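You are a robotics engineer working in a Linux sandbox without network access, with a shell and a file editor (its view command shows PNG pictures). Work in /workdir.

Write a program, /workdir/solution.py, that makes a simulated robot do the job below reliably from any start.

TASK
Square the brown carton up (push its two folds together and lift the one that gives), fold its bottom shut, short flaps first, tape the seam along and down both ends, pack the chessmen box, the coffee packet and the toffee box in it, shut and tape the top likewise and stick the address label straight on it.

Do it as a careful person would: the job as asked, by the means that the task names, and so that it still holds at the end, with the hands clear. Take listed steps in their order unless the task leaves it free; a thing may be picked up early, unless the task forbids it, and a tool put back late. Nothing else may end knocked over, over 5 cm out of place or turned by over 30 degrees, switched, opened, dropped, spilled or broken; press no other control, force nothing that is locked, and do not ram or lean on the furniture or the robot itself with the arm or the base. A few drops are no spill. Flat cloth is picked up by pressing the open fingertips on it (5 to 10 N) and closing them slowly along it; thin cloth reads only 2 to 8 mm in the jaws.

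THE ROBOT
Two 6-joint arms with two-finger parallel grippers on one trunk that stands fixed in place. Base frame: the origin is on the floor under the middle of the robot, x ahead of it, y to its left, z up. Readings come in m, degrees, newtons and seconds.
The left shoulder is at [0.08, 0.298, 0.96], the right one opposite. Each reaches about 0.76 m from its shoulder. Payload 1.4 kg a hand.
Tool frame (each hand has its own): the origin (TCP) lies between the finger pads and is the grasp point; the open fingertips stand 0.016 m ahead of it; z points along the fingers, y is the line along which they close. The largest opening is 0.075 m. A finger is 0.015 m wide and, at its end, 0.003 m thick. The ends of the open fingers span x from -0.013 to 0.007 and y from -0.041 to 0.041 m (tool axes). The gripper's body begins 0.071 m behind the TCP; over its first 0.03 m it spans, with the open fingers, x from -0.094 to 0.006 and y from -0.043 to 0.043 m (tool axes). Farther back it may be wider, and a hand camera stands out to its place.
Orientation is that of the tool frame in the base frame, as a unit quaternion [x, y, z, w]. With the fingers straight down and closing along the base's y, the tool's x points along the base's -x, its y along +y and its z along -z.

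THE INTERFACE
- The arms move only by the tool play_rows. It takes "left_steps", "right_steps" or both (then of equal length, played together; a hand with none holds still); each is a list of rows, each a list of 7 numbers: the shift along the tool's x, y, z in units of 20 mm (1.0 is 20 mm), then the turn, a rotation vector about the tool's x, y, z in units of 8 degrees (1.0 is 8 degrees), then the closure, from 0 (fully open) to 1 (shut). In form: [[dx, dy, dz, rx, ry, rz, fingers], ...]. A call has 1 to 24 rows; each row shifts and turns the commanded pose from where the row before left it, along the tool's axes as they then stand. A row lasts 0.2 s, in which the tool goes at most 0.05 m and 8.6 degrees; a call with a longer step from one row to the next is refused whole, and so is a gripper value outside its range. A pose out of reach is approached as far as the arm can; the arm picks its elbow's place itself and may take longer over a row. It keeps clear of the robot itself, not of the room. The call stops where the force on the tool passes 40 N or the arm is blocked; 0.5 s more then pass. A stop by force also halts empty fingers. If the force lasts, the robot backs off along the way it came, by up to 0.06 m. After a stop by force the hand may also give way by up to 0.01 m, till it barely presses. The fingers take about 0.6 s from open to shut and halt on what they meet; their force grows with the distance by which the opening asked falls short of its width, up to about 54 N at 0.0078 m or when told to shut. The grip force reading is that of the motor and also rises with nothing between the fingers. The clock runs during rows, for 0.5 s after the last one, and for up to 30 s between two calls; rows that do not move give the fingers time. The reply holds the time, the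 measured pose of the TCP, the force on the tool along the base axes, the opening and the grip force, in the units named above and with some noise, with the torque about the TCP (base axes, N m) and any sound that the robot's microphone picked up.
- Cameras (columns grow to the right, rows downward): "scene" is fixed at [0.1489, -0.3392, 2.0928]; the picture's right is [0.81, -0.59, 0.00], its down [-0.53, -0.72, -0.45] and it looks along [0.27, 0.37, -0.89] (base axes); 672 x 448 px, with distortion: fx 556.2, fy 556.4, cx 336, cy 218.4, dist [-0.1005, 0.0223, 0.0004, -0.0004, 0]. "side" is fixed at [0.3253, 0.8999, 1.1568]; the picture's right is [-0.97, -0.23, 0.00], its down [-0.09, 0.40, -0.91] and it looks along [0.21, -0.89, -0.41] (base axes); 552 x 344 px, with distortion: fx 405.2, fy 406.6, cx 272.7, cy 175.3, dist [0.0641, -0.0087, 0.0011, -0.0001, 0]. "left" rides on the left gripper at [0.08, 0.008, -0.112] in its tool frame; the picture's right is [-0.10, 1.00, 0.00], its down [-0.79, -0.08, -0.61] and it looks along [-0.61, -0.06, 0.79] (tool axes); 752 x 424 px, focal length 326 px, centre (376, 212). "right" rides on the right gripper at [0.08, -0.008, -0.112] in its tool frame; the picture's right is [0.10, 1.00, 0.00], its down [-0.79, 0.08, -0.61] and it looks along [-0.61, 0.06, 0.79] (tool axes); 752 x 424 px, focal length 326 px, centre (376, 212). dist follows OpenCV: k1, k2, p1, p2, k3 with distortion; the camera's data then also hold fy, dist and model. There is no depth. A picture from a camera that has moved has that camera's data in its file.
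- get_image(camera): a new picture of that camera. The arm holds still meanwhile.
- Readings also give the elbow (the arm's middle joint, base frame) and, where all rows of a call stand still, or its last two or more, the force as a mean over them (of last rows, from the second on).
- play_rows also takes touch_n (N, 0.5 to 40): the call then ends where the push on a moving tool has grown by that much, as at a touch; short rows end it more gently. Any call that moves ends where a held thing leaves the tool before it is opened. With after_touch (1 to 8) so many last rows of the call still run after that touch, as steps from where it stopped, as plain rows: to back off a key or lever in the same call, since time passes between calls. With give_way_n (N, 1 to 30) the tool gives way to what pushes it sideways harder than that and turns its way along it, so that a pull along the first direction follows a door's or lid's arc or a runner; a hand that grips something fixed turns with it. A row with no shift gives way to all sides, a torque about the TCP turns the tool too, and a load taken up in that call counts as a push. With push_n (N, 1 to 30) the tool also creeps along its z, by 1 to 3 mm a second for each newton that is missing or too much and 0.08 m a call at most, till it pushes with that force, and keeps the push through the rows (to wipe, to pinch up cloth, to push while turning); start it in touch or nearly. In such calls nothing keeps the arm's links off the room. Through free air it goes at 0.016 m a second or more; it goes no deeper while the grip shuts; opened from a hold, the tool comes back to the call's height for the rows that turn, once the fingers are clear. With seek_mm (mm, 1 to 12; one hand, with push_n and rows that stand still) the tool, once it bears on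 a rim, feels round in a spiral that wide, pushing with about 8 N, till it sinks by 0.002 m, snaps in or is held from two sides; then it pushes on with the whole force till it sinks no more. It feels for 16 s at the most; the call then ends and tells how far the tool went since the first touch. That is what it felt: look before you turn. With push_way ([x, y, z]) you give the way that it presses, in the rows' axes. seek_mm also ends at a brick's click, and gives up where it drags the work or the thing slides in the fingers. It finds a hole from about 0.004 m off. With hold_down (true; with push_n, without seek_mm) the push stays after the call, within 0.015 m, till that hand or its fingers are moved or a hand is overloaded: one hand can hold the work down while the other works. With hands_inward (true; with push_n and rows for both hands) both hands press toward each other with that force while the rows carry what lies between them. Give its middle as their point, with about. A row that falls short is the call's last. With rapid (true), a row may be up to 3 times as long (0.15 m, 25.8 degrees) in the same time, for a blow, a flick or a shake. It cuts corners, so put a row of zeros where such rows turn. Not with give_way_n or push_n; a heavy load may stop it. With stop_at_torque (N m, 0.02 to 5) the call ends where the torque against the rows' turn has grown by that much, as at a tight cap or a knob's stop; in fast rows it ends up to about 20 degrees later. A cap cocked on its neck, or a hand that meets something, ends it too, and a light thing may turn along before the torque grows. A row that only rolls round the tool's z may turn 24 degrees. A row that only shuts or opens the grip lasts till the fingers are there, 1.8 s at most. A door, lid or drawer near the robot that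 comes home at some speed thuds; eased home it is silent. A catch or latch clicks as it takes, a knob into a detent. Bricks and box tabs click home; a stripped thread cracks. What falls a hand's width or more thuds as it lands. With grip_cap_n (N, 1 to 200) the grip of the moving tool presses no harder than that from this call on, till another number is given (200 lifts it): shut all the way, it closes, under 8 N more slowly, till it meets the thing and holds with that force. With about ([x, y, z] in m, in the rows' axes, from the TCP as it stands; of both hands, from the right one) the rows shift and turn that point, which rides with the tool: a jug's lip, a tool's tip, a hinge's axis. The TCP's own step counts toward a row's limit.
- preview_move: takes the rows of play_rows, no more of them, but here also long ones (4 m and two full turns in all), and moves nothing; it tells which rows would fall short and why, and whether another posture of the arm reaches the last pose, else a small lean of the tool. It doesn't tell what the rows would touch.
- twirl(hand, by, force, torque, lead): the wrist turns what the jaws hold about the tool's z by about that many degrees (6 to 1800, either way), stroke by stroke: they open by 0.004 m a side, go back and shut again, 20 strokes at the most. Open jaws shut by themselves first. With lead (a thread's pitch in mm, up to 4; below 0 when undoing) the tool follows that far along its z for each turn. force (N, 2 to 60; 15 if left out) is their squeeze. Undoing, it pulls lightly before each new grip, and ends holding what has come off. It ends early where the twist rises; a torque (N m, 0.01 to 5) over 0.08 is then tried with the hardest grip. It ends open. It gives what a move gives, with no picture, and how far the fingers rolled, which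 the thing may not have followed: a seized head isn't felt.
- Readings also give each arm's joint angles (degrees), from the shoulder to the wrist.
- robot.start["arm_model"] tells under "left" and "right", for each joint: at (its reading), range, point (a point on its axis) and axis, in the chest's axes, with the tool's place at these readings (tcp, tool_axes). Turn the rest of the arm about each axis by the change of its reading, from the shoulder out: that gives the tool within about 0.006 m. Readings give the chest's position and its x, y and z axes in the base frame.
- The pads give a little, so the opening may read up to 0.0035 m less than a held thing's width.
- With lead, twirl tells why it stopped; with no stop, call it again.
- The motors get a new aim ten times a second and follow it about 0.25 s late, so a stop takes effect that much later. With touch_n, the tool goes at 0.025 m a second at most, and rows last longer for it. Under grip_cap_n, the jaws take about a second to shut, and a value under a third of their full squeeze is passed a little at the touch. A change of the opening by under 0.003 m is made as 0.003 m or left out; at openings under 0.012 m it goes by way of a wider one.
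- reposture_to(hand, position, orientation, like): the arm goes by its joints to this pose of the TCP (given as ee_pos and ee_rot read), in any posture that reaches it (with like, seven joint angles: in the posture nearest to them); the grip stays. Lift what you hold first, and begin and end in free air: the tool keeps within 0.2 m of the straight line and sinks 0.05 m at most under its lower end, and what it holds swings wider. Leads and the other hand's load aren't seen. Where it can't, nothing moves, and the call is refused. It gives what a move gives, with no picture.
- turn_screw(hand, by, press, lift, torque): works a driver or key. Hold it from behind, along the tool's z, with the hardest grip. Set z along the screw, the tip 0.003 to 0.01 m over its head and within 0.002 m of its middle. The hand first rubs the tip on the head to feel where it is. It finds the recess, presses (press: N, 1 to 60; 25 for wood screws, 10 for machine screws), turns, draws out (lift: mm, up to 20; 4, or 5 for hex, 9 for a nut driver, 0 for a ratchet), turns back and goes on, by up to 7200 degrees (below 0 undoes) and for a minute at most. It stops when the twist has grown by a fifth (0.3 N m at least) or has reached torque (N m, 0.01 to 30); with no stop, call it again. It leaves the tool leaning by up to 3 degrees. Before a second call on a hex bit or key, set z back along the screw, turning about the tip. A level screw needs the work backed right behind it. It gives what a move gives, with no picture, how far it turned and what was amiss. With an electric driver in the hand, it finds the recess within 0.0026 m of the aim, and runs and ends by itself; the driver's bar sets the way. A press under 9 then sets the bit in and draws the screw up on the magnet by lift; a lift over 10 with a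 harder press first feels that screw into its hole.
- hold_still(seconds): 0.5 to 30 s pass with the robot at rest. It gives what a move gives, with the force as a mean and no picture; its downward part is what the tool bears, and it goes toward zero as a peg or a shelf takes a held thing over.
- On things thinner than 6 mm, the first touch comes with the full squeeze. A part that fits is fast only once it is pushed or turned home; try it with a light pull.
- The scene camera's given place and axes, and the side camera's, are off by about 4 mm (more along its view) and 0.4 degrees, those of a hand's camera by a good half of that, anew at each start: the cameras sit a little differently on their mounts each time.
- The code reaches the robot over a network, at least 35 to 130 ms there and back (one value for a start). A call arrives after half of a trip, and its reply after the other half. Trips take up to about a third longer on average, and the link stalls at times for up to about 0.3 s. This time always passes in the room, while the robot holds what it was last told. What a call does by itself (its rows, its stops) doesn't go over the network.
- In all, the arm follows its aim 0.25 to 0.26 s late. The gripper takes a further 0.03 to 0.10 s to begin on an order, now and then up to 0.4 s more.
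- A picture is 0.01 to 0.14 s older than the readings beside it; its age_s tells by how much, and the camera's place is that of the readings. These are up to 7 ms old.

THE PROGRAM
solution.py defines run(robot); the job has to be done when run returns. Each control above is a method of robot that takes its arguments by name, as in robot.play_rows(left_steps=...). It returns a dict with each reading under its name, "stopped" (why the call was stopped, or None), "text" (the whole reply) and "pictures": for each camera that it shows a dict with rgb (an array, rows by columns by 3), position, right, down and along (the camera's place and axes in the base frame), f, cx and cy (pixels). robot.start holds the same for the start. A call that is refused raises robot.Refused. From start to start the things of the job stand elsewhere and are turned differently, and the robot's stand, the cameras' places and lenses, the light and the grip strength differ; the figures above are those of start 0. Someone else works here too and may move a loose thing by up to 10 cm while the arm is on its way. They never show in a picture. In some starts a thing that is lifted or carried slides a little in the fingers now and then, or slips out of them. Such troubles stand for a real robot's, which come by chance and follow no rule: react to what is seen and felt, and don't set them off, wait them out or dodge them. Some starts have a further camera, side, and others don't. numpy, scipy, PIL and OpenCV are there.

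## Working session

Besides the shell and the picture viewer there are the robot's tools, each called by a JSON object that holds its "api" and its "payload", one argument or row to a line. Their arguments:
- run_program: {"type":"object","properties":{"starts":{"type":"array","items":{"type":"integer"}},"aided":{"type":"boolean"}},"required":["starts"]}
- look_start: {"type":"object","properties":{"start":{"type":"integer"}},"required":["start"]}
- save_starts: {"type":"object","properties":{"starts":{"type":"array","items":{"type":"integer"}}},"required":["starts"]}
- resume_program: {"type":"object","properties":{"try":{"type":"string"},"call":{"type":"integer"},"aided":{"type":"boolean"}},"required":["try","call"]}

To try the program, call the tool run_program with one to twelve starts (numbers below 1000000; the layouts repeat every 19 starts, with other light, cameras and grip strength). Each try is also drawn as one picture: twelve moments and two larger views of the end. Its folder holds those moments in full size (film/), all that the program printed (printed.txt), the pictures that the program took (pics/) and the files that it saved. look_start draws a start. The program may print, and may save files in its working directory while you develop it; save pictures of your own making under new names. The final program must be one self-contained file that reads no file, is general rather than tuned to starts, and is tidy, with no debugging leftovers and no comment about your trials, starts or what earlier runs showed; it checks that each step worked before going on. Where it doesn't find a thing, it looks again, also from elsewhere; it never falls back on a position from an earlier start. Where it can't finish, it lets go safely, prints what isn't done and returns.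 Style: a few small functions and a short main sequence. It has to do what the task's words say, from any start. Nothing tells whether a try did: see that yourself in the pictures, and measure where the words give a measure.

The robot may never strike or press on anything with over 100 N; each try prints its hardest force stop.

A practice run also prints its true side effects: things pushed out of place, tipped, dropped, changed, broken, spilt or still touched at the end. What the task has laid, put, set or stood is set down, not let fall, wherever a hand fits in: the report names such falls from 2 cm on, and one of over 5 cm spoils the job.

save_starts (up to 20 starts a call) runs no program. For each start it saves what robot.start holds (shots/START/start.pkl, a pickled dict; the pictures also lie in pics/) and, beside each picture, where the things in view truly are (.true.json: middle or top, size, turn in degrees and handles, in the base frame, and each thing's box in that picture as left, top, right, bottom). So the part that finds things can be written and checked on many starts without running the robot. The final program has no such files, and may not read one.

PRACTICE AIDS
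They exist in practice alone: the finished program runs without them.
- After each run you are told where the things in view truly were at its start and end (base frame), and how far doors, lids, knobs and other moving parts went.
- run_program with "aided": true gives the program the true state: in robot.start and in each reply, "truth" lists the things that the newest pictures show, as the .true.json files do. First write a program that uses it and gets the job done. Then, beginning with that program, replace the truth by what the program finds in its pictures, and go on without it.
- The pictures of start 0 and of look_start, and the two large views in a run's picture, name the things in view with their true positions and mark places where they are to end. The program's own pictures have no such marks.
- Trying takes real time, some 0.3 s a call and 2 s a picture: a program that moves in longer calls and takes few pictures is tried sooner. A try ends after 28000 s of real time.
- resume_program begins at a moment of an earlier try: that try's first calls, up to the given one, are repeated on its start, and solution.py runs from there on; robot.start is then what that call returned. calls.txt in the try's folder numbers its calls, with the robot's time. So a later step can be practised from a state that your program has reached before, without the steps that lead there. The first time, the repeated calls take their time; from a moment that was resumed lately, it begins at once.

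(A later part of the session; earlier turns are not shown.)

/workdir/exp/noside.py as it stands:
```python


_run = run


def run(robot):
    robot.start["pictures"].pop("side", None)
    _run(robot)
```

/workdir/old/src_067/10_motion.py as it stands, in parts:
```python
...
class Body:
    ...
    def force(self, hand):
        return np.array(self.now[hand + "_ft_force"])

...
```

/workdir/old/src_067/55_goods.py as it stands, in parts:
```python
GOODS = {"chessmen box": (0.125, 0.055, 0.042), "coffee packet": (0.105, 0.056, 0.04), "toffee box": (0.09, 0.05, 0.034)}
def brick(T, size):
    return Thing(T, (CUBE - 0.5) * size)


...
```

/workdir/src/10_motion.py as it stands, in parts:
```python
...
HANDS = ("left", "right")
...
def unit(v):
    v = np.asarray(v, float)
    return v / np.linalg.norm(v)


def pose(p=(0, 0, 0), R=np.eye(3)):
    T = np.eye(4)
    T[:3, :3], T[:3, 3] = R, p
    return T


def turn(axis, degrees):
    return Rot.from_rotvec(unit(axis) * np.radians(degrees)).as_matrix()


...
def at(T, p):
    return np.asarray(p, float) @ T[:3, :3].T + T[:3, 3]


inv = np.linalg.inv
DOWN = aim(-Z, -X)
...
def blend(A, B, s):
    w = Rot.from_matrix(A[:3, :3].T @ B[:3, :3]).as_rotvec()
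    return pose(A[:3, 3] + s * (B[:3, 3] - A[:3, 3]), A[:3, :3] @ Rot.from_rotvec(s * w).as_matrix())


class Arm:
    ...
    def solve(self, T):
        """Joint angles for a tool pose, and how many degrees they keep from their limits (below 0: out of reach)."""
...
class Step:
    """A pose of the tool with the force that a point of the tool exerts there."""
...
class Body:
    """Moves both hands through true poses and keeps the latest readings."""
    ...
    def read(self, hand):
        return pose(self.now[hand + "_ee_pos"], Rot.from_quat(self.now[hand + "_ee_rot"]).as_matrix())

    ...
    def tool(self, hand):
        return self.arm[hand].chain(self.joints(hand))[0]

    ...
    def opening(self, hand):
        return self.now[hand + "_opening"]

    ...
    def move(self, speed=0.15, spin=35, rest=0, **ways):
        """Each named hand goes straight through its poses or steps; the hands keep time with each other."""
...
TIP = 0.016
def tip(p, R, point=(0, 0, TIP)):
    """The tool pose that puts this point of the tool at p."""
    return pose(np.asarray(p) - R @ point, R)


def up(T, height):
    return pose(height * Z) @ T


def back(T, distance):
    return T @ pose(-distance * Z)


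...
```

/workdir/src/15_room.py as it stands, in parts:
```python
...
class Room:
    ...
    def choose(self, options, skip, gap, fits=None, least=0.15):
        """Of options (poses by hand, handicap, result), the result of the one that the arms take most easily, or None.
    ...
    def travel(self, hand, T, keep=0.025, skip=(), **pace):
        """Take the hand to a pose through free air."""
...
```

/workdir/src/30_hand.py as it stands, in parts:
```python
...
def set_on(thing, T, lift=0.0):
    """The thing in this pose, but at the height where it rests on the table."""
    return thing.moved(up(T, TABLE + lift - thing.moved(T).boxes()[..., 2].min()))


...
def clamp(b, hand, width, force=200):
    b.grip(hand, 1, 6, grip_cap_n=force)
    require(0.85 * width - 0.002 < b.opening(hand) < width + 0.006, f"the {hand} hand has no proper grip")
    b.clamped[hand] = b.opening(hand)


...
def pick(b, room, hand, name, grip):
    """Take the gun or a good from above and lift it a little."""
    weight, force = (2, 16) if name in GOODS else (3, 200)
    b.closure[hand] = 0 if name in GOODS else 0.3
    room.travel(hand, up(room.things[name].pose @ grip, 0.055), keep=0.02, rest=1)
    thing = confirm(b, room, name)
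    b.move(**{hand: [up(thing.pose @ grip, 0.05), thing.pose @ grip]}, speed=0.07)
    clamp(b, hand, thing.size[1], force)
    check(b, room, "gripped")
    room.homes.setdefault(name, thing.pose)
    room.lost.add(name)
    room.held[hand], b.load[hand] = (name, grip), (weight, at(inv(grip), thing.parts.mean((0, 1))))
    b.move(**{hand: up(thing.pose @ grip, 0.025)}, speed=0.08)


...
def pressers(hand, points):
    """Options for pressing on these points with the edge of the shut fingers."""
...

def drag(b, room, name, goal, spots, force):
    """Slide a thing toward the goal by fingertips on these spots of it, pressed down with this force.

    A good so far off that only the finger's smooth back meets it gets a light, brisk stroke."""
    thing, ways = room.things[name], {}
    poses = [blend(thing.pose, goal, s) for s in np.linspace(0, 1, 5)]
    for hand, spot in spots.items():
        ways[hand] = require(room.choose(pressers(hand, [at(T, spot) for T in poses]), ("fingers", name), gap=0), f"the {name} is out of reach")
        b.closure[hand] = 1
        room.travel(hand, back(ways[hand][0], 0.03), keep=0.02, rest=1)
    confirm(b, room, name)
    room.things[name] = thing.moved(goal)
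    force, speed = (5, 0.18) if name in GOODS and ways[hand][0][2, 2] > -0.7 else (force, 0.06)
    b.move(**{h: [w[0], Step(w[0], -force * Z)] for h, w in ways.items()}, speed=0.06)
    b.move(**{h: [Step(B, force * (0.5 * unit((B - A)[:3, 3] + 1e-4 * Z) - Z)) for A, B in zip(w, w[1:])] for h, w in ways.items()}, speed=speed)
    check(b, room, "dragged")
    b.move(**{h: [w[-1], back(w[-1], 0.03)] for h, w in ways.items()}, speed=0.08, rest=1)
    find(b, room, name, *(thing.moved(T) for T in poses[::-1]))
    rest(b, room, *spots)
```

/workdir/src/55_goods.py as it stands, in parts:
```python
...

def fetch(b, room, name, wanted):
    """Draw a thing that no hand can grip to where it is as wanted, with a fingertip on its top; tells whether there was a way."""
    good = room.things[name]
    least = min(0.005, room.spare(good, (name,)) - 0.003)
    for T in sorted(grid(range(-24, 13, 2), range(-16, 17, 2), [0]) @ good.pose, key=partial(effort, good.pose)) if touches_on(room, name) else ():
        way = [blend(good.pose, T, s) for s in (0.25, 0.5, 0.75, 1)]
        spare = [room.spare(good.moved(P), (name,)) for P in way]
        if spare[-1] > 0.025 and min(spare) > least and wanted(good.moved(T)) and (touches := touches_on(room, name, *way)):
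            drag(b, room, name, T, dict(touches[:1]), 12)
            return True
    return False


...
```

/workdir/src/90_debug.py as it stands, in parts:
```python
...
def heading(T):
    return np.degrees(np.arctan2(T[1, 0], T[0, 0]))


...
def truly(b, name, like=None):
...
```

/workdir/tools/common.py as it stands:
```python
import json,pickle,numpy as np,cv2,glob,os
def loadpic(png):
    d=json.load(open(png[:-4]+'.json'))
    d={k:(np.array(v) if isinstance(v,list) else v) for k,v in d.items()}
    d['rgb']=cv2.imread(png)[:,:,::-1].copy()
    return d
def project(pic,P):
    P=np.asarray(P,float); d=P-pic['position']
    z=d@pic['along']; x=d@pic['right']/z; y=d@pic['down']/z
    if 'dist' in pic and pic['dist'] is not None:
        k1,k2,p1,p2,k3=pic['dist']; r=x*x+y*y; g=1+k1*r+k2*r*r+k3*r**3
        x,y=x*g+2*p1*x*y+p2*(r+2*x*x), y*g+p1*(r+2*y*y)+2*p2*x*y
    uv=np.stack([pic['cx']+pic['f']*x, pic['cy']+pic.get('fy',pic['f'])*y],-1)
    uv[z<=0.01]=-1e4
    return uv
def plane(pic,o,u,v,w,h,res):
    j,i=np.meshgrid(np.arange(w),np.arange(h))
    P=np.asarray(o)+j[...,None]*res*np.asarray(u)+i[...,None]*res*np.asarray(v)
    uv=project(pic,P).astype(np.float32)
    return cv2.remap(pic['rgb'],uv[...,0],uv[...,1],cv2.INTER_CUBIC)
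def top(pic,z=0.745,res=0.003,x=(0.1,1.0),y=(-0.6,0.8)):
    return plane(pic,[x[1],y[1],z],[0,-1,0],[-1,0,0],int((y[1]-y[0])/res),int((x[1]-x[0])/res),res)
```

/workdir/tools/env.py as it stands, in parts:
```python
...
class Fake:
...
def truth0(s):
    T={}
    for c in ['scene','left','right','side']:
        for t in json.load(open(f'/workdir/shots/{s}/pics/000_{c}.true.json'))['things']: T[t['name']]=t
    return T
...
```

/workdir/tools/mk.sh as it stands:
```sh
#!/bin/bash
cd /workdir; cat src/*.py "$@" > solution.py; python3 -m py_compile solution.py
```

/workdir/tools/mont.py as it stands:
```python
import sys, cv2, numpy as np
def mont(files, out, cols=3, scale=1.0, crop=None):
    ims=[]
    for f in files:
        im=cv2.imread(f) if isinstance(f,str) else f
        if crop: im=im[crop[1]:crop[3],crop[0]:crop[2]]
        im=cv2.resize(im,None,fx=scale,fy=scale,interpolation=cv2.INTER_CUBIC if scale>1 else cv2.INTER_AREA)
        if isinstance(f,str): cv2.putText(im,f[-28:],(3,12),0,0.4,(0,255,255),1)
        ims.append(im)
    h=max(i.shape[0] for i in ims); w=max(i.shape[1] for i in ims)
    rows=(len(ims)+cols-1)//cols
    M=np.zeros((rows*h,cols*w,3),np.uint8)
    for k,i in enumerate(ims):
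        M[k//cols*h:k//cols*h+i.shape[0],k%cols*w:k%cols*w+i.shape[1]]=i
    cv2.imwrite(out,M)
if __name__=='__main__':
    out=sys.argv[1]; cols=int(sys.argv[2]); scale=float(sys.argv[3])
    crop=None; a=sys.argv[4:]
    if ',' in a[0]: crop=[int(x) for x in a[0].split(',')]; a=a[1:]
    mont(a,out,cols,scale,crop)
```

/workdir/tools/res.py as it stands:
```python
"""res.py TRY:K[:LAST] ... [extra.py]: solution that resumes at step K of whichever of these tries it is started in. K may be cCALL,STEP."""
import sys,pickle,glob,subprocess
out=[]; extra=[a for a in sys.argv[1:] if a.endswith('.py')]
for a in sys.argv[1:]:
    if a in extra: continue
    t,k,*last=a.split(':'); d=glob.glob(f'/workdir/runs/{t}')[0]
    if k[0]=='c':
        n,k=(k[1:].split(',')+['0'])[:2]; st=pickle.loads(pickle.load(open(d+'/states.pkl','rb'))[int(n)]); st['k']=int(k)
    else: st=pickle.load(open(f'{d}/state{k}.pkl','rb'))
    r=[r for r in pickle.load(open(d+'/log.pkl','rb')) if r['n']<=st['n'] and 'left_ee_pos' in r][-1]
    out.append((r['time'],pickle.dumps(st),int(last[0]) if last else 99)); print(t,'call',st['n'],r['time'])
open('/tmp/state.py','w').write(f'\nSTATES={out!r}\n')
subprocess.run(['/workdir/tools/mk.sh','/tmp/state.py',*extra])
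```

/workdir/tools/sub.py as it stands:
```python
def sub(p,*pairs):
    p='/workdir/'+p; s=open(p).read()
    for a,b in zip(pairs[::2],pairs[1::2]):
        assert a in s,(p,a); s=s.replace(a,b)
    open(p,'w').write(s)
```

```bash
cd /workdir && cat > /tmp/e1.py <<'EOF'
exec(open('tools/sub.py').read())
sub('src/30_hand.py',
'''def drag(b, room, name, goal, spots, force):
    """Slide a thing toward the goal by fingertips on these spots of it, pressed down with this force.

    A good so far off that only the finger's smooth back meets it gets a light, brisk stroke."""
''',
'''def drag(b, room, name, goal, spots, force, speed=0.06):
    """Slide a thing toward the goal by fingertips on these spots of it, pressed down with this force."""
''',
'''    force, speed = (5, 0.18) if name in GOODS and ways[hand][0][2, 2] > -0.7 else (force, 0.06)
''', '',
'''    b.move(**{hand: [up(thing.pose @ grip, 0.05), thing.pose @ grip]}, speed=0.07)
    clamp(b, hand, thing.size[1], force)
''',
'''    b.move(**{hand: [up(thing.pose @ grip, 0.05), thing.pose @ grip]}, speed=0.07)
    try:
        clamp(b, hand, thing.size[1], force)
    except Trouble:
        if name in GOODS and abs(b.opening(hand) - thing.size[2]) < 0.005:
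            room.things[name] = set_on(brick(thing.size[[0, 2, 1]], thing.colour), thing.pose)
        raise
''',
'''    """Take the gun or a good from above and lift it a little."""
''',
'''    """Take the gun or a good from above and lift it a little. A good that is as wide in the jaws as it should be high lies on its side."""
''')
sub('src/55_goods.py',
'''            drag(b, room, name, T, dict(touches[:1]), 12)
            return True
''',
'''            draw(b, room, name, T, *touches[0])
            return True
''',
'''def fetch(b, room, name, wanted):''',
'''def draw(b, room, name, goal, hand, spot):
    """Drag a thing toward the goal; a good so far off that only the finger's smooth back meets it gets one short, brisk stroke."""
    start = room.things[name].pose
    touch = room.choose(pressers(hand, [at(start, spot), at(goal, spot)]), ("fingers", name), 0)[0]
    if name in GOODS and touch[2, 2] > -0.7:
        drag(b, room, name, blend(start, goal, 1 / max(1, *np.abs((inv(start) @ goal)[:2, 3]) / (0.04, 0.028))), {hand: spot}, 5, 0.18)
    else:
        drag(b, room, name, goal, {hand: spot}, 12)


def fetch(b, room, name, wanted):''')
EOF
python3 /tmp/e1.py && grep -n "drag(" src/*.py && cat tools/sub.py && python3 tools/res.py 091_start144:c322,8:10 exp/noside.py
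```

```text
src/30_hand.py:90:def drag(b, room, name, goal, spots, force, speed=0.06):
src/35_square.py:117:        drag(b, room, "carton", T, dict(left=(-0.13, 0.006, 0), right=(0.13, 0.006, 0)), 5)
src/40_handle.py:42:    drag(b, room, "carton", goal, {hand: at(inv(carton.pose), top + y * Y) for hand, y in sides.items()}, force)
src/55_goods.py:62:        drag(b, room, name, blend(start, goal, 1 / max(1, *np.abs((inv(start) @ goal)[:2, 3]) / (0.04, 0.028))), {hand: spot}, 5, 0.18)
src/55_goods.py:64:        drag(b, room, name, goal, {hand: spot}, 12)
def sub(p,*pairs):
    p='/workdir/'+p; s=open(p).read()
    for a,b in zip(pairs[::2],pairs[1::2]):
        assert a in s,(p,a); s=s.replace(a,b)
    open(p,'w').write(s)
091_start144 call 322 632.3
```

{"api": "resume_program", "payload": {
  "try": "091_start144",
  "call": 322,
  "aided": true
}}

```text
start 144: the program ran to its end; ended at 1822 s after 847 calls; force stops 1, the hardest at 40 N; side effects: none; picture: runs/104_start144/film.png
truly, at the start (base frame, m): brown carton middle [0.525, 0.29, 0.742], turned -90.0 degrees; chessmen box middle [0.776, -0.11, 0.761], turned -76.0 degrees; brown carton inside top [0.48, 0.29, 0.818], turned -90.0 degrees; coffee packet middle [0.633, -0.195, 0.76], turned -89.0 degrees; toffee box middle [0.748, 0.07, 0.757], turned -9.0 degrees; address label middle [0.455, -0.155, 0.815], turned -90.0 degrees; brown carton front bottom flap middle [0.436, 0.29, 0.742], turned to 0.0 degrees (shut 90.0, open 0.0); brown carton left bottom flap middle [0.44, 0.325, 0.748], turned to 0.0 degrees (shut 90.0, open 0.0); brown carton back bottom flap middle [0.436, 0.14, 0.751], turned to 0.0 degrees (shut 90.0, open 0.0); brown carton right bottom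 flap middle [0.44, 0.105, 0.744], turned to -0.0 degrees (shut 90.0, open 0.0); brown carton left wall middle [0.525, 0.325, 0.748], turned to 2.0 degrees (shut 90.0, open 0.0); brown carton back wall middle [0.525, 0.14, 0.751], turned to 178.0 degrees (shut 90.0, open 0.0); brown carton right wall middle [0.525, 0.105, 0.744], turned to 2.0 degrees (shut 90.0, open 0.0); brown carton left top flap middle [0.61, 0.325, 0.748], turned to 0.0 degrees (shut 90.0, open 0.0); brown carton front top flap middle [0.614, 0.29, 0.742], turned to 0.0 degrees (shut 90.0, open 0.0); brown carton back top flap middle [0.614, 0.14, 0.751], turned to 0.0 degrees (shut 90.0, open 0.0)
truly, at the end (base frame, m): brown carton middle [0.486, 0.177, 0.792], turned -136.0 degrees; chessmen box middle [0.741, -0.085, 0.761], turned -81.0 degrees; brown carton inside top [0.433, 0.232, 0.748], turned -136.0 degrees; coffee packet middle [0.624, -0.195, 0.76], turned -80.0 degrees; toffee box middle [0.748, 0.07, 0.757], turned -9.0 degrees; address label middle [0.455, -0.155, 0.815], turned -90.0 degrees; brown carton back top flap middle [0.375, 0.283, 0.881], turned to 0.3 degrees (shut 90.0, open 0.0); brown carton right top flap middle [0.35, 0.152, 0.877], turned to 0.0 degrees (shut 90.0, open 0.0); brown carton back wall middle [0.375, 0.283, 0.792], turned to 92.6 degrees (shut 90.0, open 0.0); brown carton left top flap middle [0.511, 0.307, 0.877], turned to 0.3 degrees (shut 90.0, open 0.0); brown carton front top flap middle [0.484, 0.179, 0.881], turned to 4.1 degrees (shut 90.0, open 0.0); brown carton right wall middle [0.35, 0.153, 0.792], turned to 87.4 degrees (shut 90.0, open 0.0); brown carton left wall middle [0.511, 0.307, 0.792], turned to 87.4 degrees (shut 90.0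, open 0.0); brown carton back bottom flap middle [0.402, 0.255, 0.742], turned to 90.2 degrees (shut 90.0, open 0.0); brown carton right bottom flap middle [0.377, 0.18, 0.746], turned to 89.9 degrees (shut 90.0, open 0.0); brown carton left bottom flap middle [0.485, 0.28, 0.746], turned to 89.9 degrees (shut 90.0, open 0.0)
truly, parts that move: brown carton front bottom flap turns from 90 (shut) to 0 (open) degrees: 0 at the start, 0 to 0 on the way, 0 at the end; brown carton left bottom flap turns from 90 (shut) to 0 (open) degrees: 0 at the start, 0 to 89.9 on the way, 89.9 at the end; brown carton back bottom flap turns from 90 (shut) to 0 (open) degrees: 0 at the start, 0 to 90.2 on the way, 90.2 at the end; brown carton right bottom flap turns from 90 (shut) to 0 (open) degrees: -0 at the start, -0 to 89.9 on the way, 89.9 at the end; brown carton left wall turns from 90 (shut) to 0 (open) degrees: 2 at the start, 2 to 87.4 on the way, 87.4 at the end; brown carton back wall turns from 90 (shut) to 0 (open) degrees: 178 at the start, 92.6 to 178 on the way, 92.6 at the end; brown carton right wall turns from 90 (shut) to 0 (open) degrees: 2 at the start, 2 to 87.4 on the way, 87.4 at the end; brown carton left top flap turns from 90 (shut) to 0 (open) degrees: 0 at the start, 0 to 0.3 on the way, 0.3 at the end
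```

```bash
cd /workdir && grep -v "^ *$" runs/104_start144/printed.txt | cut -c1-170 | head -70
```

```text
== 8 pack the chessmen box #322 t=632 cpu=0
  see #327 carton met=0.93/2 [0.433 0.233 0.794] yaw=43.8 z=1.00 a=92 un=[90 90 90 90] ov=[2 2 2 0] err=[2 3 1] -0.1 a-1
 dragged #333 [0.43  0.23  0.793] yaw=43.8 z=1.00 a=93 un=[90 90 90 90] ov=[4 0 0 0] | r [-17   1 -33] 6d F=[2 0 1] o=0.0 
 dragged #345 [0.43  0.23  0.793] yaw=43.8 z=1.00 a=93 un=[90 90 90 90] ov=[4 0 0 0] | r [-16   1 -31] 6d F=[ 0 -1  1] o=0.0 
 dragged #357 [0.43  0.23  0.793] yaw=43.8 z=1.00 a=93 un=[90 90 90 90] ov=[4 0 0 0] | r [-20   3 -28] 6d F=[-1 -2  2] o=0.0 
 dragged #369 [0.43  0.23  0.793] yaw=43.8 z=1.00 a=93 un=[90 90 90 90] ov=[4 0 0 0] | r [-19   4 -27] 6d F=[-2 -1  2] o=0.0 
  see #373 chessm met=0.63/15 [ 0.763 -0.099  0.761] yaw=-81 err=[-1  4  0] -5.8
 dragged #381 [0.43  0.23  0.793] yaw=43.8 z=1.00 a=93 un=[90 90 90 90] ov=[4 0 0 0] | r [-19   4 -29] 6d F=[ 5  2 -1] o=0.0 
 dragged #393 [0.43  0.23  0.793] yaw=43.8 z=1.00 a=93 un=[90 90 90 90] ov=[4 0 0 0] | r [-21   4 -29] 6d F=[1 0 1] o=0.0 
 dragged #405 [0.43  0.23  0.793] yaw=43.8 z=1.00 a=93 un=[90 90 90 90] ov=[4 0 0 0] | r [-20   4 -29] 6d F=[0 0 2] o=0.0 
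   stop: stopped in row 4 (right hand): the force on the tool passed its limit 
Trouble: stopped in row 4 (right hand): the force on the tool passed its limit at 40 N (the readings are from after the stop); the commanded pose is now the measured one
   at pack/fetch/draw/drag/move/play #417 [75.0, 0.0] snap
  see #428 carton met=0.93/1 [0.433 0.234 0.794] yaw=44.1 z=1.00 a=91 un=[90 90 90 90] ov=[2 2 3 0] err=[3 4 1] 0.3 a-1
 dragged #434 [0.43  0.23  0.793] yaw=43.8 z=1.00 a=93 un=[90 90 90 90] ov=[4 0 0 0] | r [-20   1 -28] 6d F=[0 0 2] o=0.0 
 dragged #446 [0.43  0.23  0.793] yaw=43.8 z=1.00 a=93 un=[90 90 90 90] ov=[4 0 0 0] | r [-18   3 -27] 6d F=[ 9  2 -2] o=0.0 
 dragged #458 [0.43  0.23  0.793] yaw=43.8 z=1.00 a=93 un=[90 90 90 90] ov=[4 0 0 0] | r [-18   2 -27] 6d F=[ 4  0 -2] o=0.0 
 dragged #470 [0.43  0.23  0.793] yaw=43.8 z=1.00 a=93 un=[90 90 90 90] ov=[4 0 0 0] | r [-18   2 -27] 6d F=[6 1 0] o=0.0 
 dragged #482 [0.43  0.23  0.793] yaw=43.8 z=1.00 a=93 un=[90 90 90 90] ov=[4 0 0 0] | r [-18   2 -28] 6d F=[6 1 0] o=0.0 
  see #486 chessm met=0.71/6 [ 0.755 -0.095  0.761] yaw=-80 err=[-1  2  0] -4.1
 dragged #494 [0.43  0.23  0.793] yaw=43.8 z=1.00 a=93 un=[90 90 90 90] ov=[4 0 0 0] | r [-18   1 -29] 6d F=[0 0 1] o=0.0 
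  see #498 chessm met=0.74/6 [ 0.756 -0.094  0.761] yaw=-80 err=[0 3 0] -4.3
 dragged #506 [0.43  0.23  0.793] yaw=43.8 z=1.00 a=93 un=[90 90 90 90] ov=[4 0 0 0] | r [-18   2 -28] 6d F=[ 5  1 -2] o=0.0 
  see #510 chessm met=0.76/6 [ 0.756 -0.095  0.761] yaw=-81 err=[0 1 0] -5.3
 dragged #518 [0.43  0.23  0.793] yaw=43.8 z=1.00 a=93 un=[90 90 90 90] ov=[4 0 0 0] | r [-19   1 -28] 6d F=[3 0 0] o=0.0 
 dragged #530 [0.43  0.23  0.793] yaw=43.8 z=1.00 a=93 un=[90 90 90 90] ov=[4 0 0 0] | r [-19   0 -28] 6d F=[ 7  2 -1] o=0.0 
 dragged #542 [0.43  0.23  0.793] yaw=43.8 z=1.00 a=93 un=[90 90 90 90] ov=[4 0 0 0] | r [-19   1 -28] 6d F=[ 6  2 -1] o=0.0 
  see #546 chessm met=0.74/6 [ 0.755 -0.093  0.761] yaw=-82 err=[0 3 0] -5.7
 dragged #554 [0.43  0.23  0.793] yaw=43.8 z=1.00 a=93 un=[90 90 90 90] ov=[4 0 0 0] | r [-20   0 -29] 6d F=[ 4  1 -1] o=0.0 
  see #558 chessm met=0.80/6 [ 0.755 -0.094  0.761] yaw=-82 err=[0 1 0] -6.0
 dragged #566 [0.43  0.23  0.793] yaw=43.8 z=1.00 a=93 un=[90 90 90 90] ov=[4 0 0 0] | r [-20   0 -29] 7d F=[-6 -2  3] o=0.0 
Trouble: the chessmen box doesn't stay where it is put
   at pack/require #572 [75.0, 75.0] snap
  see #576 carton met=0.93/1 [0.433 0.234 0.794] yaw=44.1 z=1.00 a=91 un=[90 90 90 90] ov=[3 2 3 0] err=[2 4 1] 0.3 a-2
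 dragged #582 [0.43  0.23  0.793] yaw=43.8 z=1.00 a=93 un=[90 90 90 90] ov=[4 0 0 0] | r [-18   0 -28] 6d F=[ 8  2 -3] o=0.0 
 dragged #594 [0.43  0.23  0.793] yaw=43.8 z=1.00 a=93 un=[90 90 90 90] ov=[4 0 0 0] | r [-19   0 -28] 6d F=[ 8  2 -2] o=0.0 
 dragged #606 [0.43  0.23  0.793] yaw=43.8 z=1.00 a=93 un=[90 90 90 90] ov=[4 0 0 0] | r [-20   0 -28] 6d F=[ 8  2 -1] o=0.0 
 dragged #618 [0.43  0.23  0.793] yaw=43.8 z=1.00 a=93 un=[90 90 90 90] ov=[4 0 0 0] | r [-19   0 -28] 6d F=[ 9  3 -2] o=0.0 
 dragged #630 [0.43  0.23  0.793] yaw=43.8 z=1.00 a=93 un=[90 90 90 90] ov=[4 0 0 0] | r [-19   0 -29] 6d F=[ 6  1 -2] o=0.0 
 dragged #642 [0.43  0.23  0.793] yaw=43.8 z=1.00 a=93 un=[90 90 90 90] ov=[4 0 0 0] | r [-20   0 -28] 6d F=[ 7  2 -1] o=0.0 
 dragged #654 [0.43  0.23  0.793] yaw=43.8 z=1.00 a=93 un=[90 90 90 90] ov=[4 0 0 0] | r [-19   0 -30] 6d F=[5 2 0] o=0.0 
 dragged #666 [0.43  0.23  0.793] yaw=43.8 z=1.00 a=93 un=[90 90 90 90] ov=[4 0 0 0] | r [-20  -1 -29] 6d F=[ 7  2 -1] o=0.0 
 dragged #678 [0.43  0.23  0.793] yaw=43.8 z=1.00 a=93 un=[90 90 90 90] ov=[4 0 0 0] | r [-19  -1 -29] 6d F=[ 5  2 -2] o=0.0 
 dragged #690 [0.43  0.23  0.793] yaw=43.8 z=1.00 a=93 un=[90 90 90 90] ov=[4 0 0 0] | r [-20  -1 -29] 7d F=[10  3 -3] o=0.0 
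  see #694 chessm met=0.78/6 [ 0.752 -0.091  0.761] yaw=-82 err=[0 2 0] -5.2
 dragged #702 [0.43  0.23  0.793] yaw=43.8 z=1.00 a=93 un=[90 90 90 90] ov=[4 0 0 0] | r [-22  -1 -31] 7d F=[2 0 1] o=0.0 
  see #706 chessm met=0.79/5 [ 0.752 -0.092  0.761] yaw=-82 err=[0 1 0] -5.0
 dragged #714 [0.43  0.23  0.793] yaw=43.8 z=1.00 a=93 un=[90 90 90 90] ov=[4 0 0 0] | r [-20   0 -29] 7d F=[ 0 -1  1] o=0.0 
Trouble: the chessmen box doesn't stay where it is put
   at pack/require #720 [75.0, 75.0] snap
  see #724 carton met=0.92/1 [0.433 0.234 0.794] yaw=44.2 z=1.00 a=91 un=[90 90 90 90] ov=[3 2 3 0] err=[3 4 1] 0.3 a-1
 dragged #730 [0.43  0.23  0.793] yaw=43.8 z=1.00 a=93 un=[90 90 90 90] ov=[4 0 0 0] | r [-20  -1 -29] 6d F=[ 6  2 -3] o=0.0 
 dragged #742 [0.43  0.23  0.793] yaw=43.8 z=1.00 a=93 un=[90 90 90 90] ov=[4 0 0 0] | r [-20  -1 -30] 7d F=[ 3  0 -1] o=0.0 
 dragged #754 [0.43  0.23  0.793] yaw=43.8 z=1.00 a=93 un=[90 90 90 90] ov=[4 0 0 0] | r [-20  -2 -29] 7d F=[ 6  2 -2] o=0.0 
 dragged #766 [0.43  0.23  0.793] yaw=43.8 z=1.00 a=93 un=[90 90 90 90] ov=[4 0 0 0] | r [-20  -3 -29] 7d F=[-1 -1  0] o=0.0 
 dragged #778 [0.43  0.23  0.793] yaw=43.8 z=1.00 a=93 un=[90 90 90 90] ov=[4 0 0 0] | r [-21  -2 -29] 7d F=[10  3 -4] o=0.0 
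 dragged #790 [0.43  0.23  0.793] yaw=43.8 z=1.00 a=93 un=[90 90 90 90] ov=[4 0 0 0] | r [-21  -3 -29] 7d F=[10  2 -4] o=0.0 
 dragged #802 [0.43  0.23  0.793] yaw=43.8 z=1.00 a=93 un=[90 90 90 90] ov=[4 0 0 0] | r [-21  -3 -29] 7d F=[ 8  2 -2] o=0.0 
 dragged #814 [0.43  0.23  0.793] yaw=43.8 z=1.00 a=93 un=[90 90 90 90] ov=[4 0 0 0] | r [-21  -3 -29] 7d F=[ 6  0 -2] o=0.0 
 dragged #826 [0.43  0.23  0.793] yaw=43.8 z=1.00 a=93 un=[90 90 90 90] ov=[4 0 0 0] | r [-22  -3 -29] 7d F=[ 6  2 -1] o=0.0 
 dragged #838 [0.43  0.23  0.793] yaw=43.8 z=1.00 a=93 un=[90 90 90 90] ov=[4 0 0 0] | r [-22  -3 -29] 7d F=[ 6  1 -3] o=0.0 
 dragged #850 [0.43  0.23  0.793] yaw=43.8 z=1.00 a=93 un=[90 90 90 90] ov=[4 0 0 0] | r [-23  -4 -28] 8d F=[ 4  1 -2] o=0.0 
 dragged #862 [0.43  0.23  0.793] yaw=43.8 z=1.00 a=93 un=[90 90 90 90] ov=[4 0 0 0] | r [-22  -4 -29] 8d F=[ 5  1 -2] o=0.0 
Trouble: the chessmen box doesn't stay where it is put
   at pack/require #868 [75.0, 75.0] snap
  see #872 carton met=0.93/1 [0.433 0.234 0.794] yaw=44.1 z=1.00 a=91 un=[90 90 90 90] ov=[3 2 3 0] err=[3 4 1] 0.3 a-2
 dragged #878 [0.43  0.23  0.793] yaw=43.8 z=1.00 a=93 un=[90 90 90 90] ov=[4 0 0 0] | r [-22  -4 -29] 7d F=[ 4  1 -2] o=0.0 
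 dragged #890 [0.43  0.23  0.793] yaw=43.8 z=1.00 a=93 un=[90 90 90 90] ov=[4 0 0 0] | r [-23  -4 -29] 8d F=[ 6  1 -2] o=0.0 
 dragged #902 [0.43  0.23  0.793] yaw=43.8 z=1.00 a=93 un=[90 90 90 90] ov=[4 0 0 0] | r [-22  -5 -28] 7d F=[ 9  3 -4] o=0.0 
 dragged #914 [0.43  0.23  0.793] yaw=43.8 z=1.00 a=93 un=[90 90 90 90] ov=[4 0 0 0] | r [-22  -4 -28] 8d F=[10  2 -4] o=0.0 
```

```bash
cd /workdir && ls -t exp | head -8; ls runs | tail -16; for f in $(ls -t exp/*.py | head -2); do echo "## $f"; cat $f; done; grep -v "^ *$" runs/103_start144/printed.txt | cut -c1-170 | head -14
```

```text
f1.py
g1.py
noside.py
l3.py
l2.py
l1.py
q2.py
q1.py
091_start146
091_start147
091_start150
092_start144
093_start144
094_start144
095_start144
096_start144
097_start144
098_start144
099_start144
100_start144
101_start144
102_start144
103_start144
104_start144
## exp/f1.py


def test(b, room):
    name = "chessmen box"
    for tilt, roll, force, speed in ((62, 90, 5, 0.06), (62, 90, 5, 0.2), (62, 90, 3, 0.06), (62, 90, 8, 0.2), (62, 90, 3, 0.2), (62, -90, 5, 0.2), (56, 90, 5, 0.2), (56, 105, 5, 0.2), (52, 90, 5, 0.2), (52, 90, 10, 0.2)):
        good = room.things[name]
        p = at(good.pose, (0.02, 0.005, good.size[2] / 2))
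        R = turn(Z, 15) @ turn(Y, -tilt) @ turn(Z, roll) @ DOWN
        point = np.array((0, -np.sign(R[2, 1]) * 0.003, TIP))
        d = good.pose[:3, :3] @ (-0.85, -0.53, 0)
        way = [tip(p + s * 0.04 * d, R, point) for s in range(2)]
        if b.arm["right"].solve(way[0])[1] < 1:
            continue
        b.closure["right"] = 1
        room.travel("right", back(way[0], 0.03), keep=0.02, rest=1)
        b.move(right=[way[0], Step(way[0], -force * Z, point)], speed=0.06)
        t0 = truly(b, name).pose
        b.move(right=Step(way[1], force * (0.5 * d - Z), point), speed=speed)
        print(tilt, roll, force, speed, (at(inv(t0), truly(b, name).pose[:3, 3]) * 1000).round())
        b.move(right=[way[-1], back(way[-1], 0.03)], speed=0.08)
        room.things[name] = truly(b, name)
## exp/g1.py


def test(b, room):
    room.sealed = True
    work(b, room, 5, 6)
== 8 pack the chessmen box #322 t=632 cpu=0
  see #327 carton met=0.93/2 [0.433 0.233 0.794] yaw=43.7 z=1.00 a=91 un=[90 90 90 90] ov=[2 2 2 0] err=[2 3 1] -0.1 a-1
 dragged #333 [0.431 0.23  0.793] yaw=43.8 z=1.00 a=93 un=[90 90 90 90] ov=[4 0 0 0] | r [-19  -1 -33] 7d F=[ 5  3 -4] o=0.0 
 dragged #345 [0.431 0.23  0.793] yaw=43.8 z=1.00 a=93 un=[90 90 90 90] ov=[4 0 0 0] | r [-40  -3 -42] 11d F=[-1 -2  5] o=0.0 
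  see #349 chessm met=0.79/5 [ 0.624 -0.03   0.761] yaw=-79 err=[10  7 -6] 2.6 tilt 90
  see #355 chessm met=0.60/3 [ 0.618 -0.033  0.761] yaw=-88 err=[ 4  4 -6] -6.1 tilt 90
Trouble: the left hand has no proper grip
   at pack/shift/pick/clamp/require #357 [42.0, 74.5] snap
  see #365 carton met=0.92/1 [0.433 0.236 0.794] yaw=45.4 z=1.00 a=91 un=[90 90 90 90] ov=[2 2 2 0] err=[2 3 1] 0.0 a-1
  see #365 chessm met=0.56/3 [ 0.59  -0.037  0.761] yaw=-65 err=[ 7  7 -6] -0.4 tilt 90
Trouble: the left hand has no proper grip
   at pack/shift/pick/clamp/require #371 [42.0, 74.5] snap
  see #379 carton met=0.92/1 [0.433 0.237 0.794] yaw=45.4 z=1.00 a=91 un=[90 90 90 90] ov=[3 2 3 0] err=[2 4 1] 0.0 a-1
  see #379 chessm met=0.62/3 [ 0.587 -0.039  0.761] yaw=-65 err=[ 7  7 -6] -1.1 tilt 90
```

```bash
cd /workdir && for r in 100 101 102; do echo "## $r"; grep -v "^ *$" runs/${r}_start*/printed.txt | cut -c1-200 | head -24; done; cat tools/env.py | head -80
```

```text
## 100
---- 50 -90 [(7, 14), (21, 10), (25, 4)] lower [ 0.     -0.0281 -0.0066]
at [ 769. -107.  782.] box [ 776. -110.  761.] (-76, 0) [-12.2  -2.9   2.1] 50
press [ 764. -109.  769.] box [ 776. -110.  761.] (-76, 0) [-2.  -1.  17.1] 48
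pull [733. -69. 764.] box [ 776. -109.  761.] (-77, 0) [ 5.5  1.5 17.8] 47
pull [718. -62. 760.] box [ 776. -109.  761.] (-77, 0) [ 9.5  0.2 18.7] 46
off [713. -82. 799.] box [ 776. -109.  761.] (-77, 0) [ 6.7  2.8 -2.8] 50
---- 50 -90 [(7, 14), (21, 11), (25, 4)] lower [ 0.     -0.0281 -0.0066]
at [ 768. -106.  781.] box [ 776. -109.  761.] (-77, 0) [-13.4  -3.4   3.1] 50
press [ 765. -107.  772.] box [ 777. -109.  761.] (-77, 0) [-3.  -1.9 13.4] 49
pull [744. -76. 773.] box [ 776. -109.  761.] (-77, 0) [5.2 0.5 9.6] 49
pull [724. -71. 762.] box [ 777. -109.  761.] (-77, 0) [9.7 0.4 4.9] 47
off [714. -82. 800.] box [ 777. -109.  761.] (-77, 0) [ 9.2  2.5 -3.4] 50
## 101
---- 57 5 13
[-15  14] [0 0] 0 | [-19  14] [0 0] 0 | [-23  15] [0 0] 0 | [-40  -6] [0 0] 0 | [-44  -6] [0 0] 0 | [-49  -7] [0 0] 0 | [-53  -6] [0 0] 0 | [-57  -6] [0 0] 0 | [-61  -6] [0 0] 0 | 
---- 46 5 1
[-52 -19] [0 0] 0 | [-56 -18] [0 0] 0 | [-60 -18] [0 0] 0 | [-64 -18] [0 0] 0 | [-68 -17] [0 0] 0 | [-73 -18] [0 0] 0 | 
---- 46 10 1
[-56 -26] [0 0] 0 | [-59 -25] [0 0] 0 | [-63 -25] [0 0] 0 | [-68 -25] [0 0] 0 | [-72 -25] [0 0] 0 | [-76 -25] [0 0] 0 | 
## 102
62 90 5 0.06 [-6. -5.  0.]
62 90 5 0.2 [-17.  -8.   0.]
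62 90 3 0.06 [-7. -6.  0.]
62 90 8 0.2 [-16.  -7.   0.]
62 90 3 0.2 [-11.  -7.   0.]
62 -90 5 0.2 [-22. -10.   0.]
56 90 5 0.2 [-20. -11.   0.]
56 105 5 0.2 [-10.  -7.   0.]
52 90 5 0.2 [-3. -2.  0.]
52 90 10 0.2 [-1. -1.  0.]
import sys,glob; sys.path.insert(0,'/workdir/tools')
from common import *
from mont import mont
for f in sorted(glob.glob('/workdir/src/*.py')): exec(compile(open(f).read(),f,'exec'))
class Fake:
    Refused=ValueError
    def __init__(s,n): s.start=pickle.load(open(f'/workdir/shots/{n}/start.pkl','rb'))
def truth0(s):
    T={}
    for c in ['scene','left','right','side']:
        for t in json.load(open(f'/workdir/shots/{s}/pics/000_{c}.true.json'))['things']: T[t['name']]=t
    return T
def line(im,pic,P,col=(0,255,0),closed=True,s=1):
    P=np.array(P); 
    if closed: P=np.vstack([P,P[:1]])
    for a,c in zip(P,P[1:]):
        uv=project(pic,np.linspace(a,c,12))
        for u,v in zip(uv,uv[1:]):
            if abs(u).max()<3000 and abs(v).max()<3000: cv2.line(im,tuple((((u+.5)*s-.5)*16).astype(int)),tuple((((v+.5)*s-.5)*16).astype(int)),col,1,cv2.LINE_AA,4)
def rect(t,z=None):
    T=pose(t['centre'],turn(Z,t['yaw'])); a,c,h=np.array(t['size'])/2
    return at(T,[[a,c,h],[-a,c,h],[-a,-c,h],[a,-c,h]])
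def draw(view,boxes,col=(0,255,0),im=None,local=False):
    if im is None: im=np.clip(view.rgb[:,:,::-1]*(0.6+0.4*view.free[...,None]),0,255).astype(np.uint8).copy()
    B=boxes if local else view.local(boxes)
    w,n=outline(view,B,2)
    for u in view.pixels(w@B.reshape(-1,3)):
        if 0<=u[0]<im.shape[1]-1 and 0<=u[1]<im.shape[0]-1: im[int(round(u[1])),int(round(u[0]))]=col
    return im
def rd(r,h): return pose(r[h+'_ee_pos'],Rot.from_quat(r[h+'_ee_rot']).as_matrix())
def jq(r,h): return np.array(r[h+'_joint angles'])[[0,1,3,4,5,6]]
def vec(T): return np.r_[T[:3,3]*1000,np.degrees(Rot.from_matrix(T[:3,:3]).as_rotvec())]
def flat0(s):
    T=truth0(s)
    return true_carton(T)[0]
def runpics(run,cam=None):
    """Views of a run's own pictures, hand cameras corrected by begin()'s offsets."""
    d=sorted(glob.glob(f'/workdir/runs/{run}*'))[0]; b=begin(Fake(16)); out=[]
    files=[f for f in sorted(glob.glob(d+'/pics/*.png'),key=lambda f:int(os.path.basename(f).split('_')[0])) if '/000_' not in f]
    L=pickle.load(open(d+'/log.pkl','rb')); files=files[-sum(r['name']=='get_image' for r in L):]
    for r in L:
        if 'left_ee_pos' in r: b.now=r
        if r['name']=='get_image':
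            f=files.pop(0); p=loadpic(f); c=r['args']['camera']
            if c in HANDS:
                T=b.tool(c)@inv(b.read(c))@View(p).given; p.update(position=T[:3,3],right=T[:3,0],down=T[:3,1],along=T[:3,2])
            p.update(file=f,cam=c,now=b.now,truth={t['name']:t for t in r.get('truth') or []})
            if cam in(None,c): out.append(p)
    return out
def startviews(s):
    b=Body(Fake(s)); b.picture=lambda c:b.now['pictures'][c]
    return b,[View(b,c) for c in b.mount]
def draw(view,boxes,col=(0,255,0),im=None):
    if im is None: im=np.clip(170*view.rgb[:,:,::-1]*(1-0.5*view.hidden[...,None]*[1,1,0]),0,255).astype(np.uint8).copy()
    B=view.local(boxes); w,n=outline(view,B,2)
    for u in view.pixels(w@B.reshape(-1,3)):
        if 0<=u[0]<im.shape[1]-1 and 0<=u[1]<im.shape[0]-1: cv2.circle(im,(int(round(u[0])),int(round(u[1]))),1,col,-1)
    return im
def sheet(ims,cols,w=500,f='/workdir/v/a.png'):
    ims=[cv2.resize(i,(w,int(w*i.shape[0]/i.shape[1])),interpolation=cv2.INTER_AREA) for i in ims]; h=max(i.shape[0] for i in ims)
    S=np.zeros((h*-(-len(ims)//cols),w*cols,3),np.uint8)
    for k,i in enumerate(ims): S[k//cols*h:k//cols*h+i.shape[0],k%cols*w:k%cols*w+w]=i
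    cv2.imwrite(f,S)
def true_things(T):
    out={}
    for n,m in MODELS.items():
        t=T.get(dict(gun='red tape gun',label='address label').get(n,n))
        if n=='carton': P,a,f=true_carton(T); out[n]=Carton(P,a,*f)
        elif t: out[n]=m.moved(pose(t['centre'],turn(Z,t['yaw']+90*(n=='label')))@pose((-0.093,-0.017,0) if n=='gun' else (0,0,0)))
    return out
def err(a,t):
    D=a.pose[:3,:3]@t.pose[:3,:3].T; return np.r_[(a.pose-t.pose)[:3,3]*1000,(np.degrees(np.arctan2(D[1,0],D[0,0]))+90)%180-90]
def runviews(d,b=None):
    """Views of a whole run's pictures."""
    d='/workdir/runs/'+d; s=int(d.split('start')[1]); b=b or Body(Fake(s%19)); out=[]; T=truth0(s%19)
    files=sorted(glob.glob(d+'/pics/*.png'),key=lambda f:int(os.path.basename(f).split('_')[0]))
    L=pickle.load(open(d+'/log.pkl','rb')); files=files[-sum(r['name']=='get_image' for r in L):]
    for r in L:
        if 'left_ee_pos' in r: b.now=r
        if r['name']=='get_image':
```

```bash
cd /workdir && cat > /tmp/r.py <<'EOF'
exec(open('tools/env.py').read())
b=Body(Fake(11)); arm=b.arm['right']
for roll in (90,-90,0,180):
  out=[]
  for tilt in (25,35,40,43,46,52,57,62,66,70,75,80):
    best=0;b0=0
    for az in range(-30,31,5):
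      for r in np.arange(0.6,0.85,0.002):
        R=turn(Z,az)@turn(Y,-tilt)@turn(Z,roll)@DOWN
        T=tip(arm.base*(1,1,0)+(r,0,0.78),R)
        m=arm.solve(T)[1]
        if m>2.3: best=max(best,r)
        if m>-1.0 and arm.solve(T)[0][2]>arm.crook: b0=max(b0,r)
    out.append(f"{tilt}:{best:.3f}/{b0:.3f}")
  print(roll,*out)
print(arm.range, np.degrees(arm.crook), arm.upper, arm.fore, arm.link, arm.centre, arm.inset)
for s in range(19):
    T=truth0(s); o=[]
    for n in GOODS:
        c=np.array(T[n]['centre']); h=min(HANDS,key=lambda h:np.linalg.norm((c-b.arm[h].base)[:2])); d=(c-b.arm[h].base)[:2]
        rel=(T[n]['yaw']-np.degrees(np.arctan2(d[1],d[0]))+90)%180-90
        if np.linalg.norm(d)>0.62: o.append(f"{n[:4]} {h[0]} r={np.linalg.norm(d):.3f} rel={rel:.0f}")
    print(s,*o,sep=' | ')
EOF
python3 /tmp/r.py
```

```text
90 25:0.646/0.648 35:0.684/0.688 40:0.702/0.704 43:0.712/0.716 46:0.722/0.724 52:0.738/0.742 57:0.750/0.754 62:0.760/0.762 66:0.766/0.768 70:0.768/0.772 75:0.772/0.774 80:0.770/0.774
-90 25:0.646/0.648 35:0.684/0.688 40:0.702/0.706 43:0.712/0.716 46:0.722/0.724 52:0.738/0.742 57:0.750/0.754 62:0.760/0.762 66:0.766/0.768 70:0.770/0.772 75:0.772/0.774 80:0.770/0.774
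0 25:0.000/0.000 35:0.640/0.642 40:0.660/0.664 43:0.672/0.676 46:0.684/0.688 52:0.706/0.708 57:0.722/0.726 62:0.736/0.740 66:0.746/0.750 70:0.754/0.758 75:0.762/0.766 80:0.768/0.770
180 25:0.000/0.000 35:0.000/0.000 40:0.000/0.000 43:0.000/0.000 46:0.000/0.000 52:0.000/0.000 57:0.000/0.000 62:0.000/0.000 66:0.000/0.000 70:0.000/0.000 75:0.000/0.000 80:0.000/0.000
[[-148.  173.]
 [ -88.  118.]
 [   2.  175.]
 [ -88.   88.]
 [   2.  178.]
 [-118.  118.]] 13.757925829635308 0.26399503783215317 0.2522314016929692 0.07400262470228786 [-0.044  -0.     -0.1662] 0.019984994370777304
0 | ches r r=0.640 rel=-42 | toff l r=0.631 rel=18
1
2
3
4
5
6
7
8 | ches r r=0.632 rel=56 | toff l r=0.655 rel=-65
9
10
11 | ches r r=0.741 rel=89 | toff l r=0.725 rel=9
12 | coff r r=0.655 rel=70 | toff r r=0.683 rel=-28
13
14
15 | coff r r=0.692 rel=-49
16
17
18 | ches l r=0.631 rel=3 | coff r r=0.666 rel=64
```

```bash
cd /workdir && cat > exp/f2.py <<'EOF'


def test(b, room):
    name = "chessmen box"
    sx = 1
    for tilt, roll, force, speed, dx, dy in ((62, -90, 5, 0.2, 0.034, 0.021), (62, -90, 5, 0.2, 0, 0.028), (52, -90, 5, 0.2, 0.034, 0.021), (52, 90, 5, 0.2, 0.034, 0.021), (62, 90, 5, 0.2, 0.034, 0.021), (70, -90, 5, 0.2, 0.034, 0.021),
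                                     (62, -90, 5, 0.2, 0.05, 0.025), (62, -90, 5, 0.24, 0.03, 0.03), (52, -90, 5, 0.2, 0.034, 0.021), (62, -90, 5, 0.2, 0.034, 0.021), (62, -90, 5, 0.2, 0.034, 0.021), (40, -90, 12, 0.06, 0, 0.05), (40, 90, 12, 0.06, 0, 0.05)):
        good = room.things[name] = truly(b, name)
        sx = -sx
        v = np.array((sx * dx, -dy, 0))
        p = at(good.pose, (-0.55 * v[0], 0.005, good.size[2] / 2))
        R = turn(Z, 15) @ turn(Y, -tilt) @ turn(Z, roll) @ DOWN
        point = np.array((0, -np.sign(R[2, 1]) * 0.003, TIP))
        d = good.pose[:3, :3] @ v
        way = [tip(p + s * d, R, point) for s in range(2)]
        if b.arm["right"].solve(way[0])[1] < 1:
            print(tilt, "no reach")
            continue
        b.closure["right"] = 1
        room.travel("right", back(way[0], 0.03), keep=0.02, rest=1)
        b.move(right=[way[0], Step(way[0], -force * Z, point)], speed=0.06)
        t0 = truly(b, name).pose
        a = (at(inv(t0), at(b.tool("right"), point)) * 1000).round()
        b.move(right=Step(way[1], force * (0.5 * unit(d) - Z), point), speed=speed)
        t1 = truly(b, name).pose
        print(tilt, roll, force, speed, v, (at(inv(t0), t1[:3, 3]) * 1000).round(), round(heading(t1)), "finger", a, (at(inv(t1), at(b.tool("right"), point)) * 1000).round(), "r", np.linalg.norm((t1[:3, 3] - b.arm["right"].base)[:2]).round(3))
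        b.move(right=[way[-1], back(way[-1], 0.03)], speed=0.08)
EOF
python3 tools/res.py 091_start144:c322,8:10 exp/f2.py
```

```text
091_start144 call 322 632.3
```

{"api": "resume_program", "payload": {
  "try": "091_start144",
  "call": 322,
  "aided": true
}}

```text
start 144: the program ran to its end; ended at 632 s after 0 calls; force stops 0; side effects: none; picture: runs/105_start144/film.png
truly, at the start (base frame, m): brown carton middle [0.525, 0.29, 0.742], turned -90.0 degrees; chessmen box middle [0.776, -0.11, 0.761], turned -76.0 degrees; brown carton inside top [0.48, 0.29, 0.818], turned -90.0 degrees; coffee packet middle [0.633, -0.195, 0.76], turned -89.0 degrees; toffee box middle [0.748, 0.07, 0.757], turned -9.0 degrees; address label middle [0.455, -0.155, 0.815], turned -90.0 degrees; brown carton front bottom flap middle [0.436, 0.29, 0.742], turned to 0.0 degrees (shut 90.0, open 0.0); brown carton left bottom flap middle [0.44, 0.325, 0.748], turned to 0.0 degrees (shut 90.0, open 0.0); brown carton back bottom flap middle [0.436, 0.14, 0.751], turned to 0.0 degrees (shut 90.0, open 0.0); brown carton right bottom flap middle [0.44, 0.105, 0.744], turned to -0.0 degrees (shut 90.0, open 0.0); brown carton left wall middle [0.525, 0.325, 0.748], turned to 2.0 degrees (shut 90.0, open 0.0); brown carton back wall middle [0.525, 0.14, 0.751], turned to 178.0 degrees (shut 90.0, open 0.0); brown carton right wall middle [0.525, 0.105, 0.744], turned to 2.0 degrees (shut 90.0, open 0.0); brown carton left top flap middle [0.61, 0.325, 0.748], turned to 0.0 degrees (shut 90.0, open 0.0); brown carton front top flap middle [0.614, 0.29, 0.742], turned to 0.0 degrees (shut 90.0, open 0.0); brown carton back top flap middle [0.614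, 0.14, 0.751], turned to 0.0 degrees (shut 90.0, open 0.0)
truly, at the end (base frame, m): brown carton middle [0.486, 0.177, 0.792], turned -136.0 degrees; chessmen box middle [0.776, -0.11, 0.761], turned -76.0 degrees; brown carton inside top [0.433, 0.232, 0.748], turned -136.0 degrees; coffee packet middle [0.633, -0.195, 0.76], turned -89.0 degrees; toffee box middle [0.748, 0.07, 0.757], turned -9.0 degrees; address label middle [0.455, -0.155, 0.815], turned -90.0 degrees; brown carton back top flap middle [0.375, 0.283, 0.881], turned to 0.3 degrees (shut 90.0, open 0.0); brown carton right top flap middle [0.35, 0.152, 0.877], turned to 0.0 degrees (shut 90.0, open 0.0); brown carton back wall middle [0.375, 0.283, 0.792], turned to 92.6 degrees (shut 90.0, open 0.0); brown carton left top flap middle [0.511, 0.307, 0.877], turned to 0.3 degrees (shut 90.0, open 0.0); brown carton front top flap middle [0.484, 0.179, 0.881], turned to 4.1 degrees (shut 90.0, open 0.0); brown carton right wall middle [0.35, 0.153, 0.792], turned to 87.4 degrees (shut 90.0, open 0.0); brown carton left wall middle [0.511, 0.307, 0.792], turned to 87.4 degrees (shut 90.0, open 0.0); brown carton back bottom flap middle [0.402, 0.255, 0.742], turned to 90.2 degrees (shut 90.0, open 0.0); brown carton right bottom flap middle [0.377, 0.18, 0.746], turned to 89.9 degrees (shut 90.0, open 0.0); brown carton left bottom flap middle [0.485, 0.28, 0.746], turned to 89.9 degrees (shut 90.0, open 0.0)
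truly, parts that move: brown carton front bottom flap turns from 90 (shut) to 0 (open) degrees: 0 at the start, 0 to 0 on the way, 0 at the end; brown carton left bottom flap turns from 90 (shut) to 0 (open) degrees: 0 at the start, 0 to 89.9 on the way, 89.9 at the end; brown carton back bottom flap turns from 90 (shut) to 0 (open) degrees: 0 at the start, 0 to 90.2 on the way, 90.2 at the end; brown carton right bottom flap turns from 90 (shut) to 0 (open) degrees: -0 at the start, -0 to 89.9 on the way, 89.9 at the end; brown carton left wall turns from 90 (shut) to 0 (open) degrees: 2 at the start, 2 to 87.4 on the way, 87.4 at the end; brown carton back wall turns from 90 (shut) to 0 (open) degrees: 178 at the start, 92.6 to 178 on the way, 92.6 at the end; brown carton right wall turns from 90 (shut) to 0 (open) degrees: 2 at the start, 2 to 87.4 on the way, 87.4 at the end; brown carton left top flap turns from 90 (shut) to 0 (open) degrees: 0 at the start, 0 to 0.3 on the way, 0.3 at the end
```

```bash
cd /workdir && tail -c 3600 runs/105_start144/printed.txt | grep -v "^ *$" | tail -3; sed -i 's/good = room.things\[name\] = truly(b, name)/good = room.things[name] = truly(b, name) or room.things[name]/' exp/f2.py && python3 tools/res.py 091_start144:c322,8:10 exp/f2.py
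```

```text
  File "solution.py", line 2237, in test
    p = at(good.pose, (-0.55 * v[0], 0.005, good.size[2] / 2))
AttributeError: 'NoneType' object has no attribute 'pose'
091_start144 call 322 632.3
```

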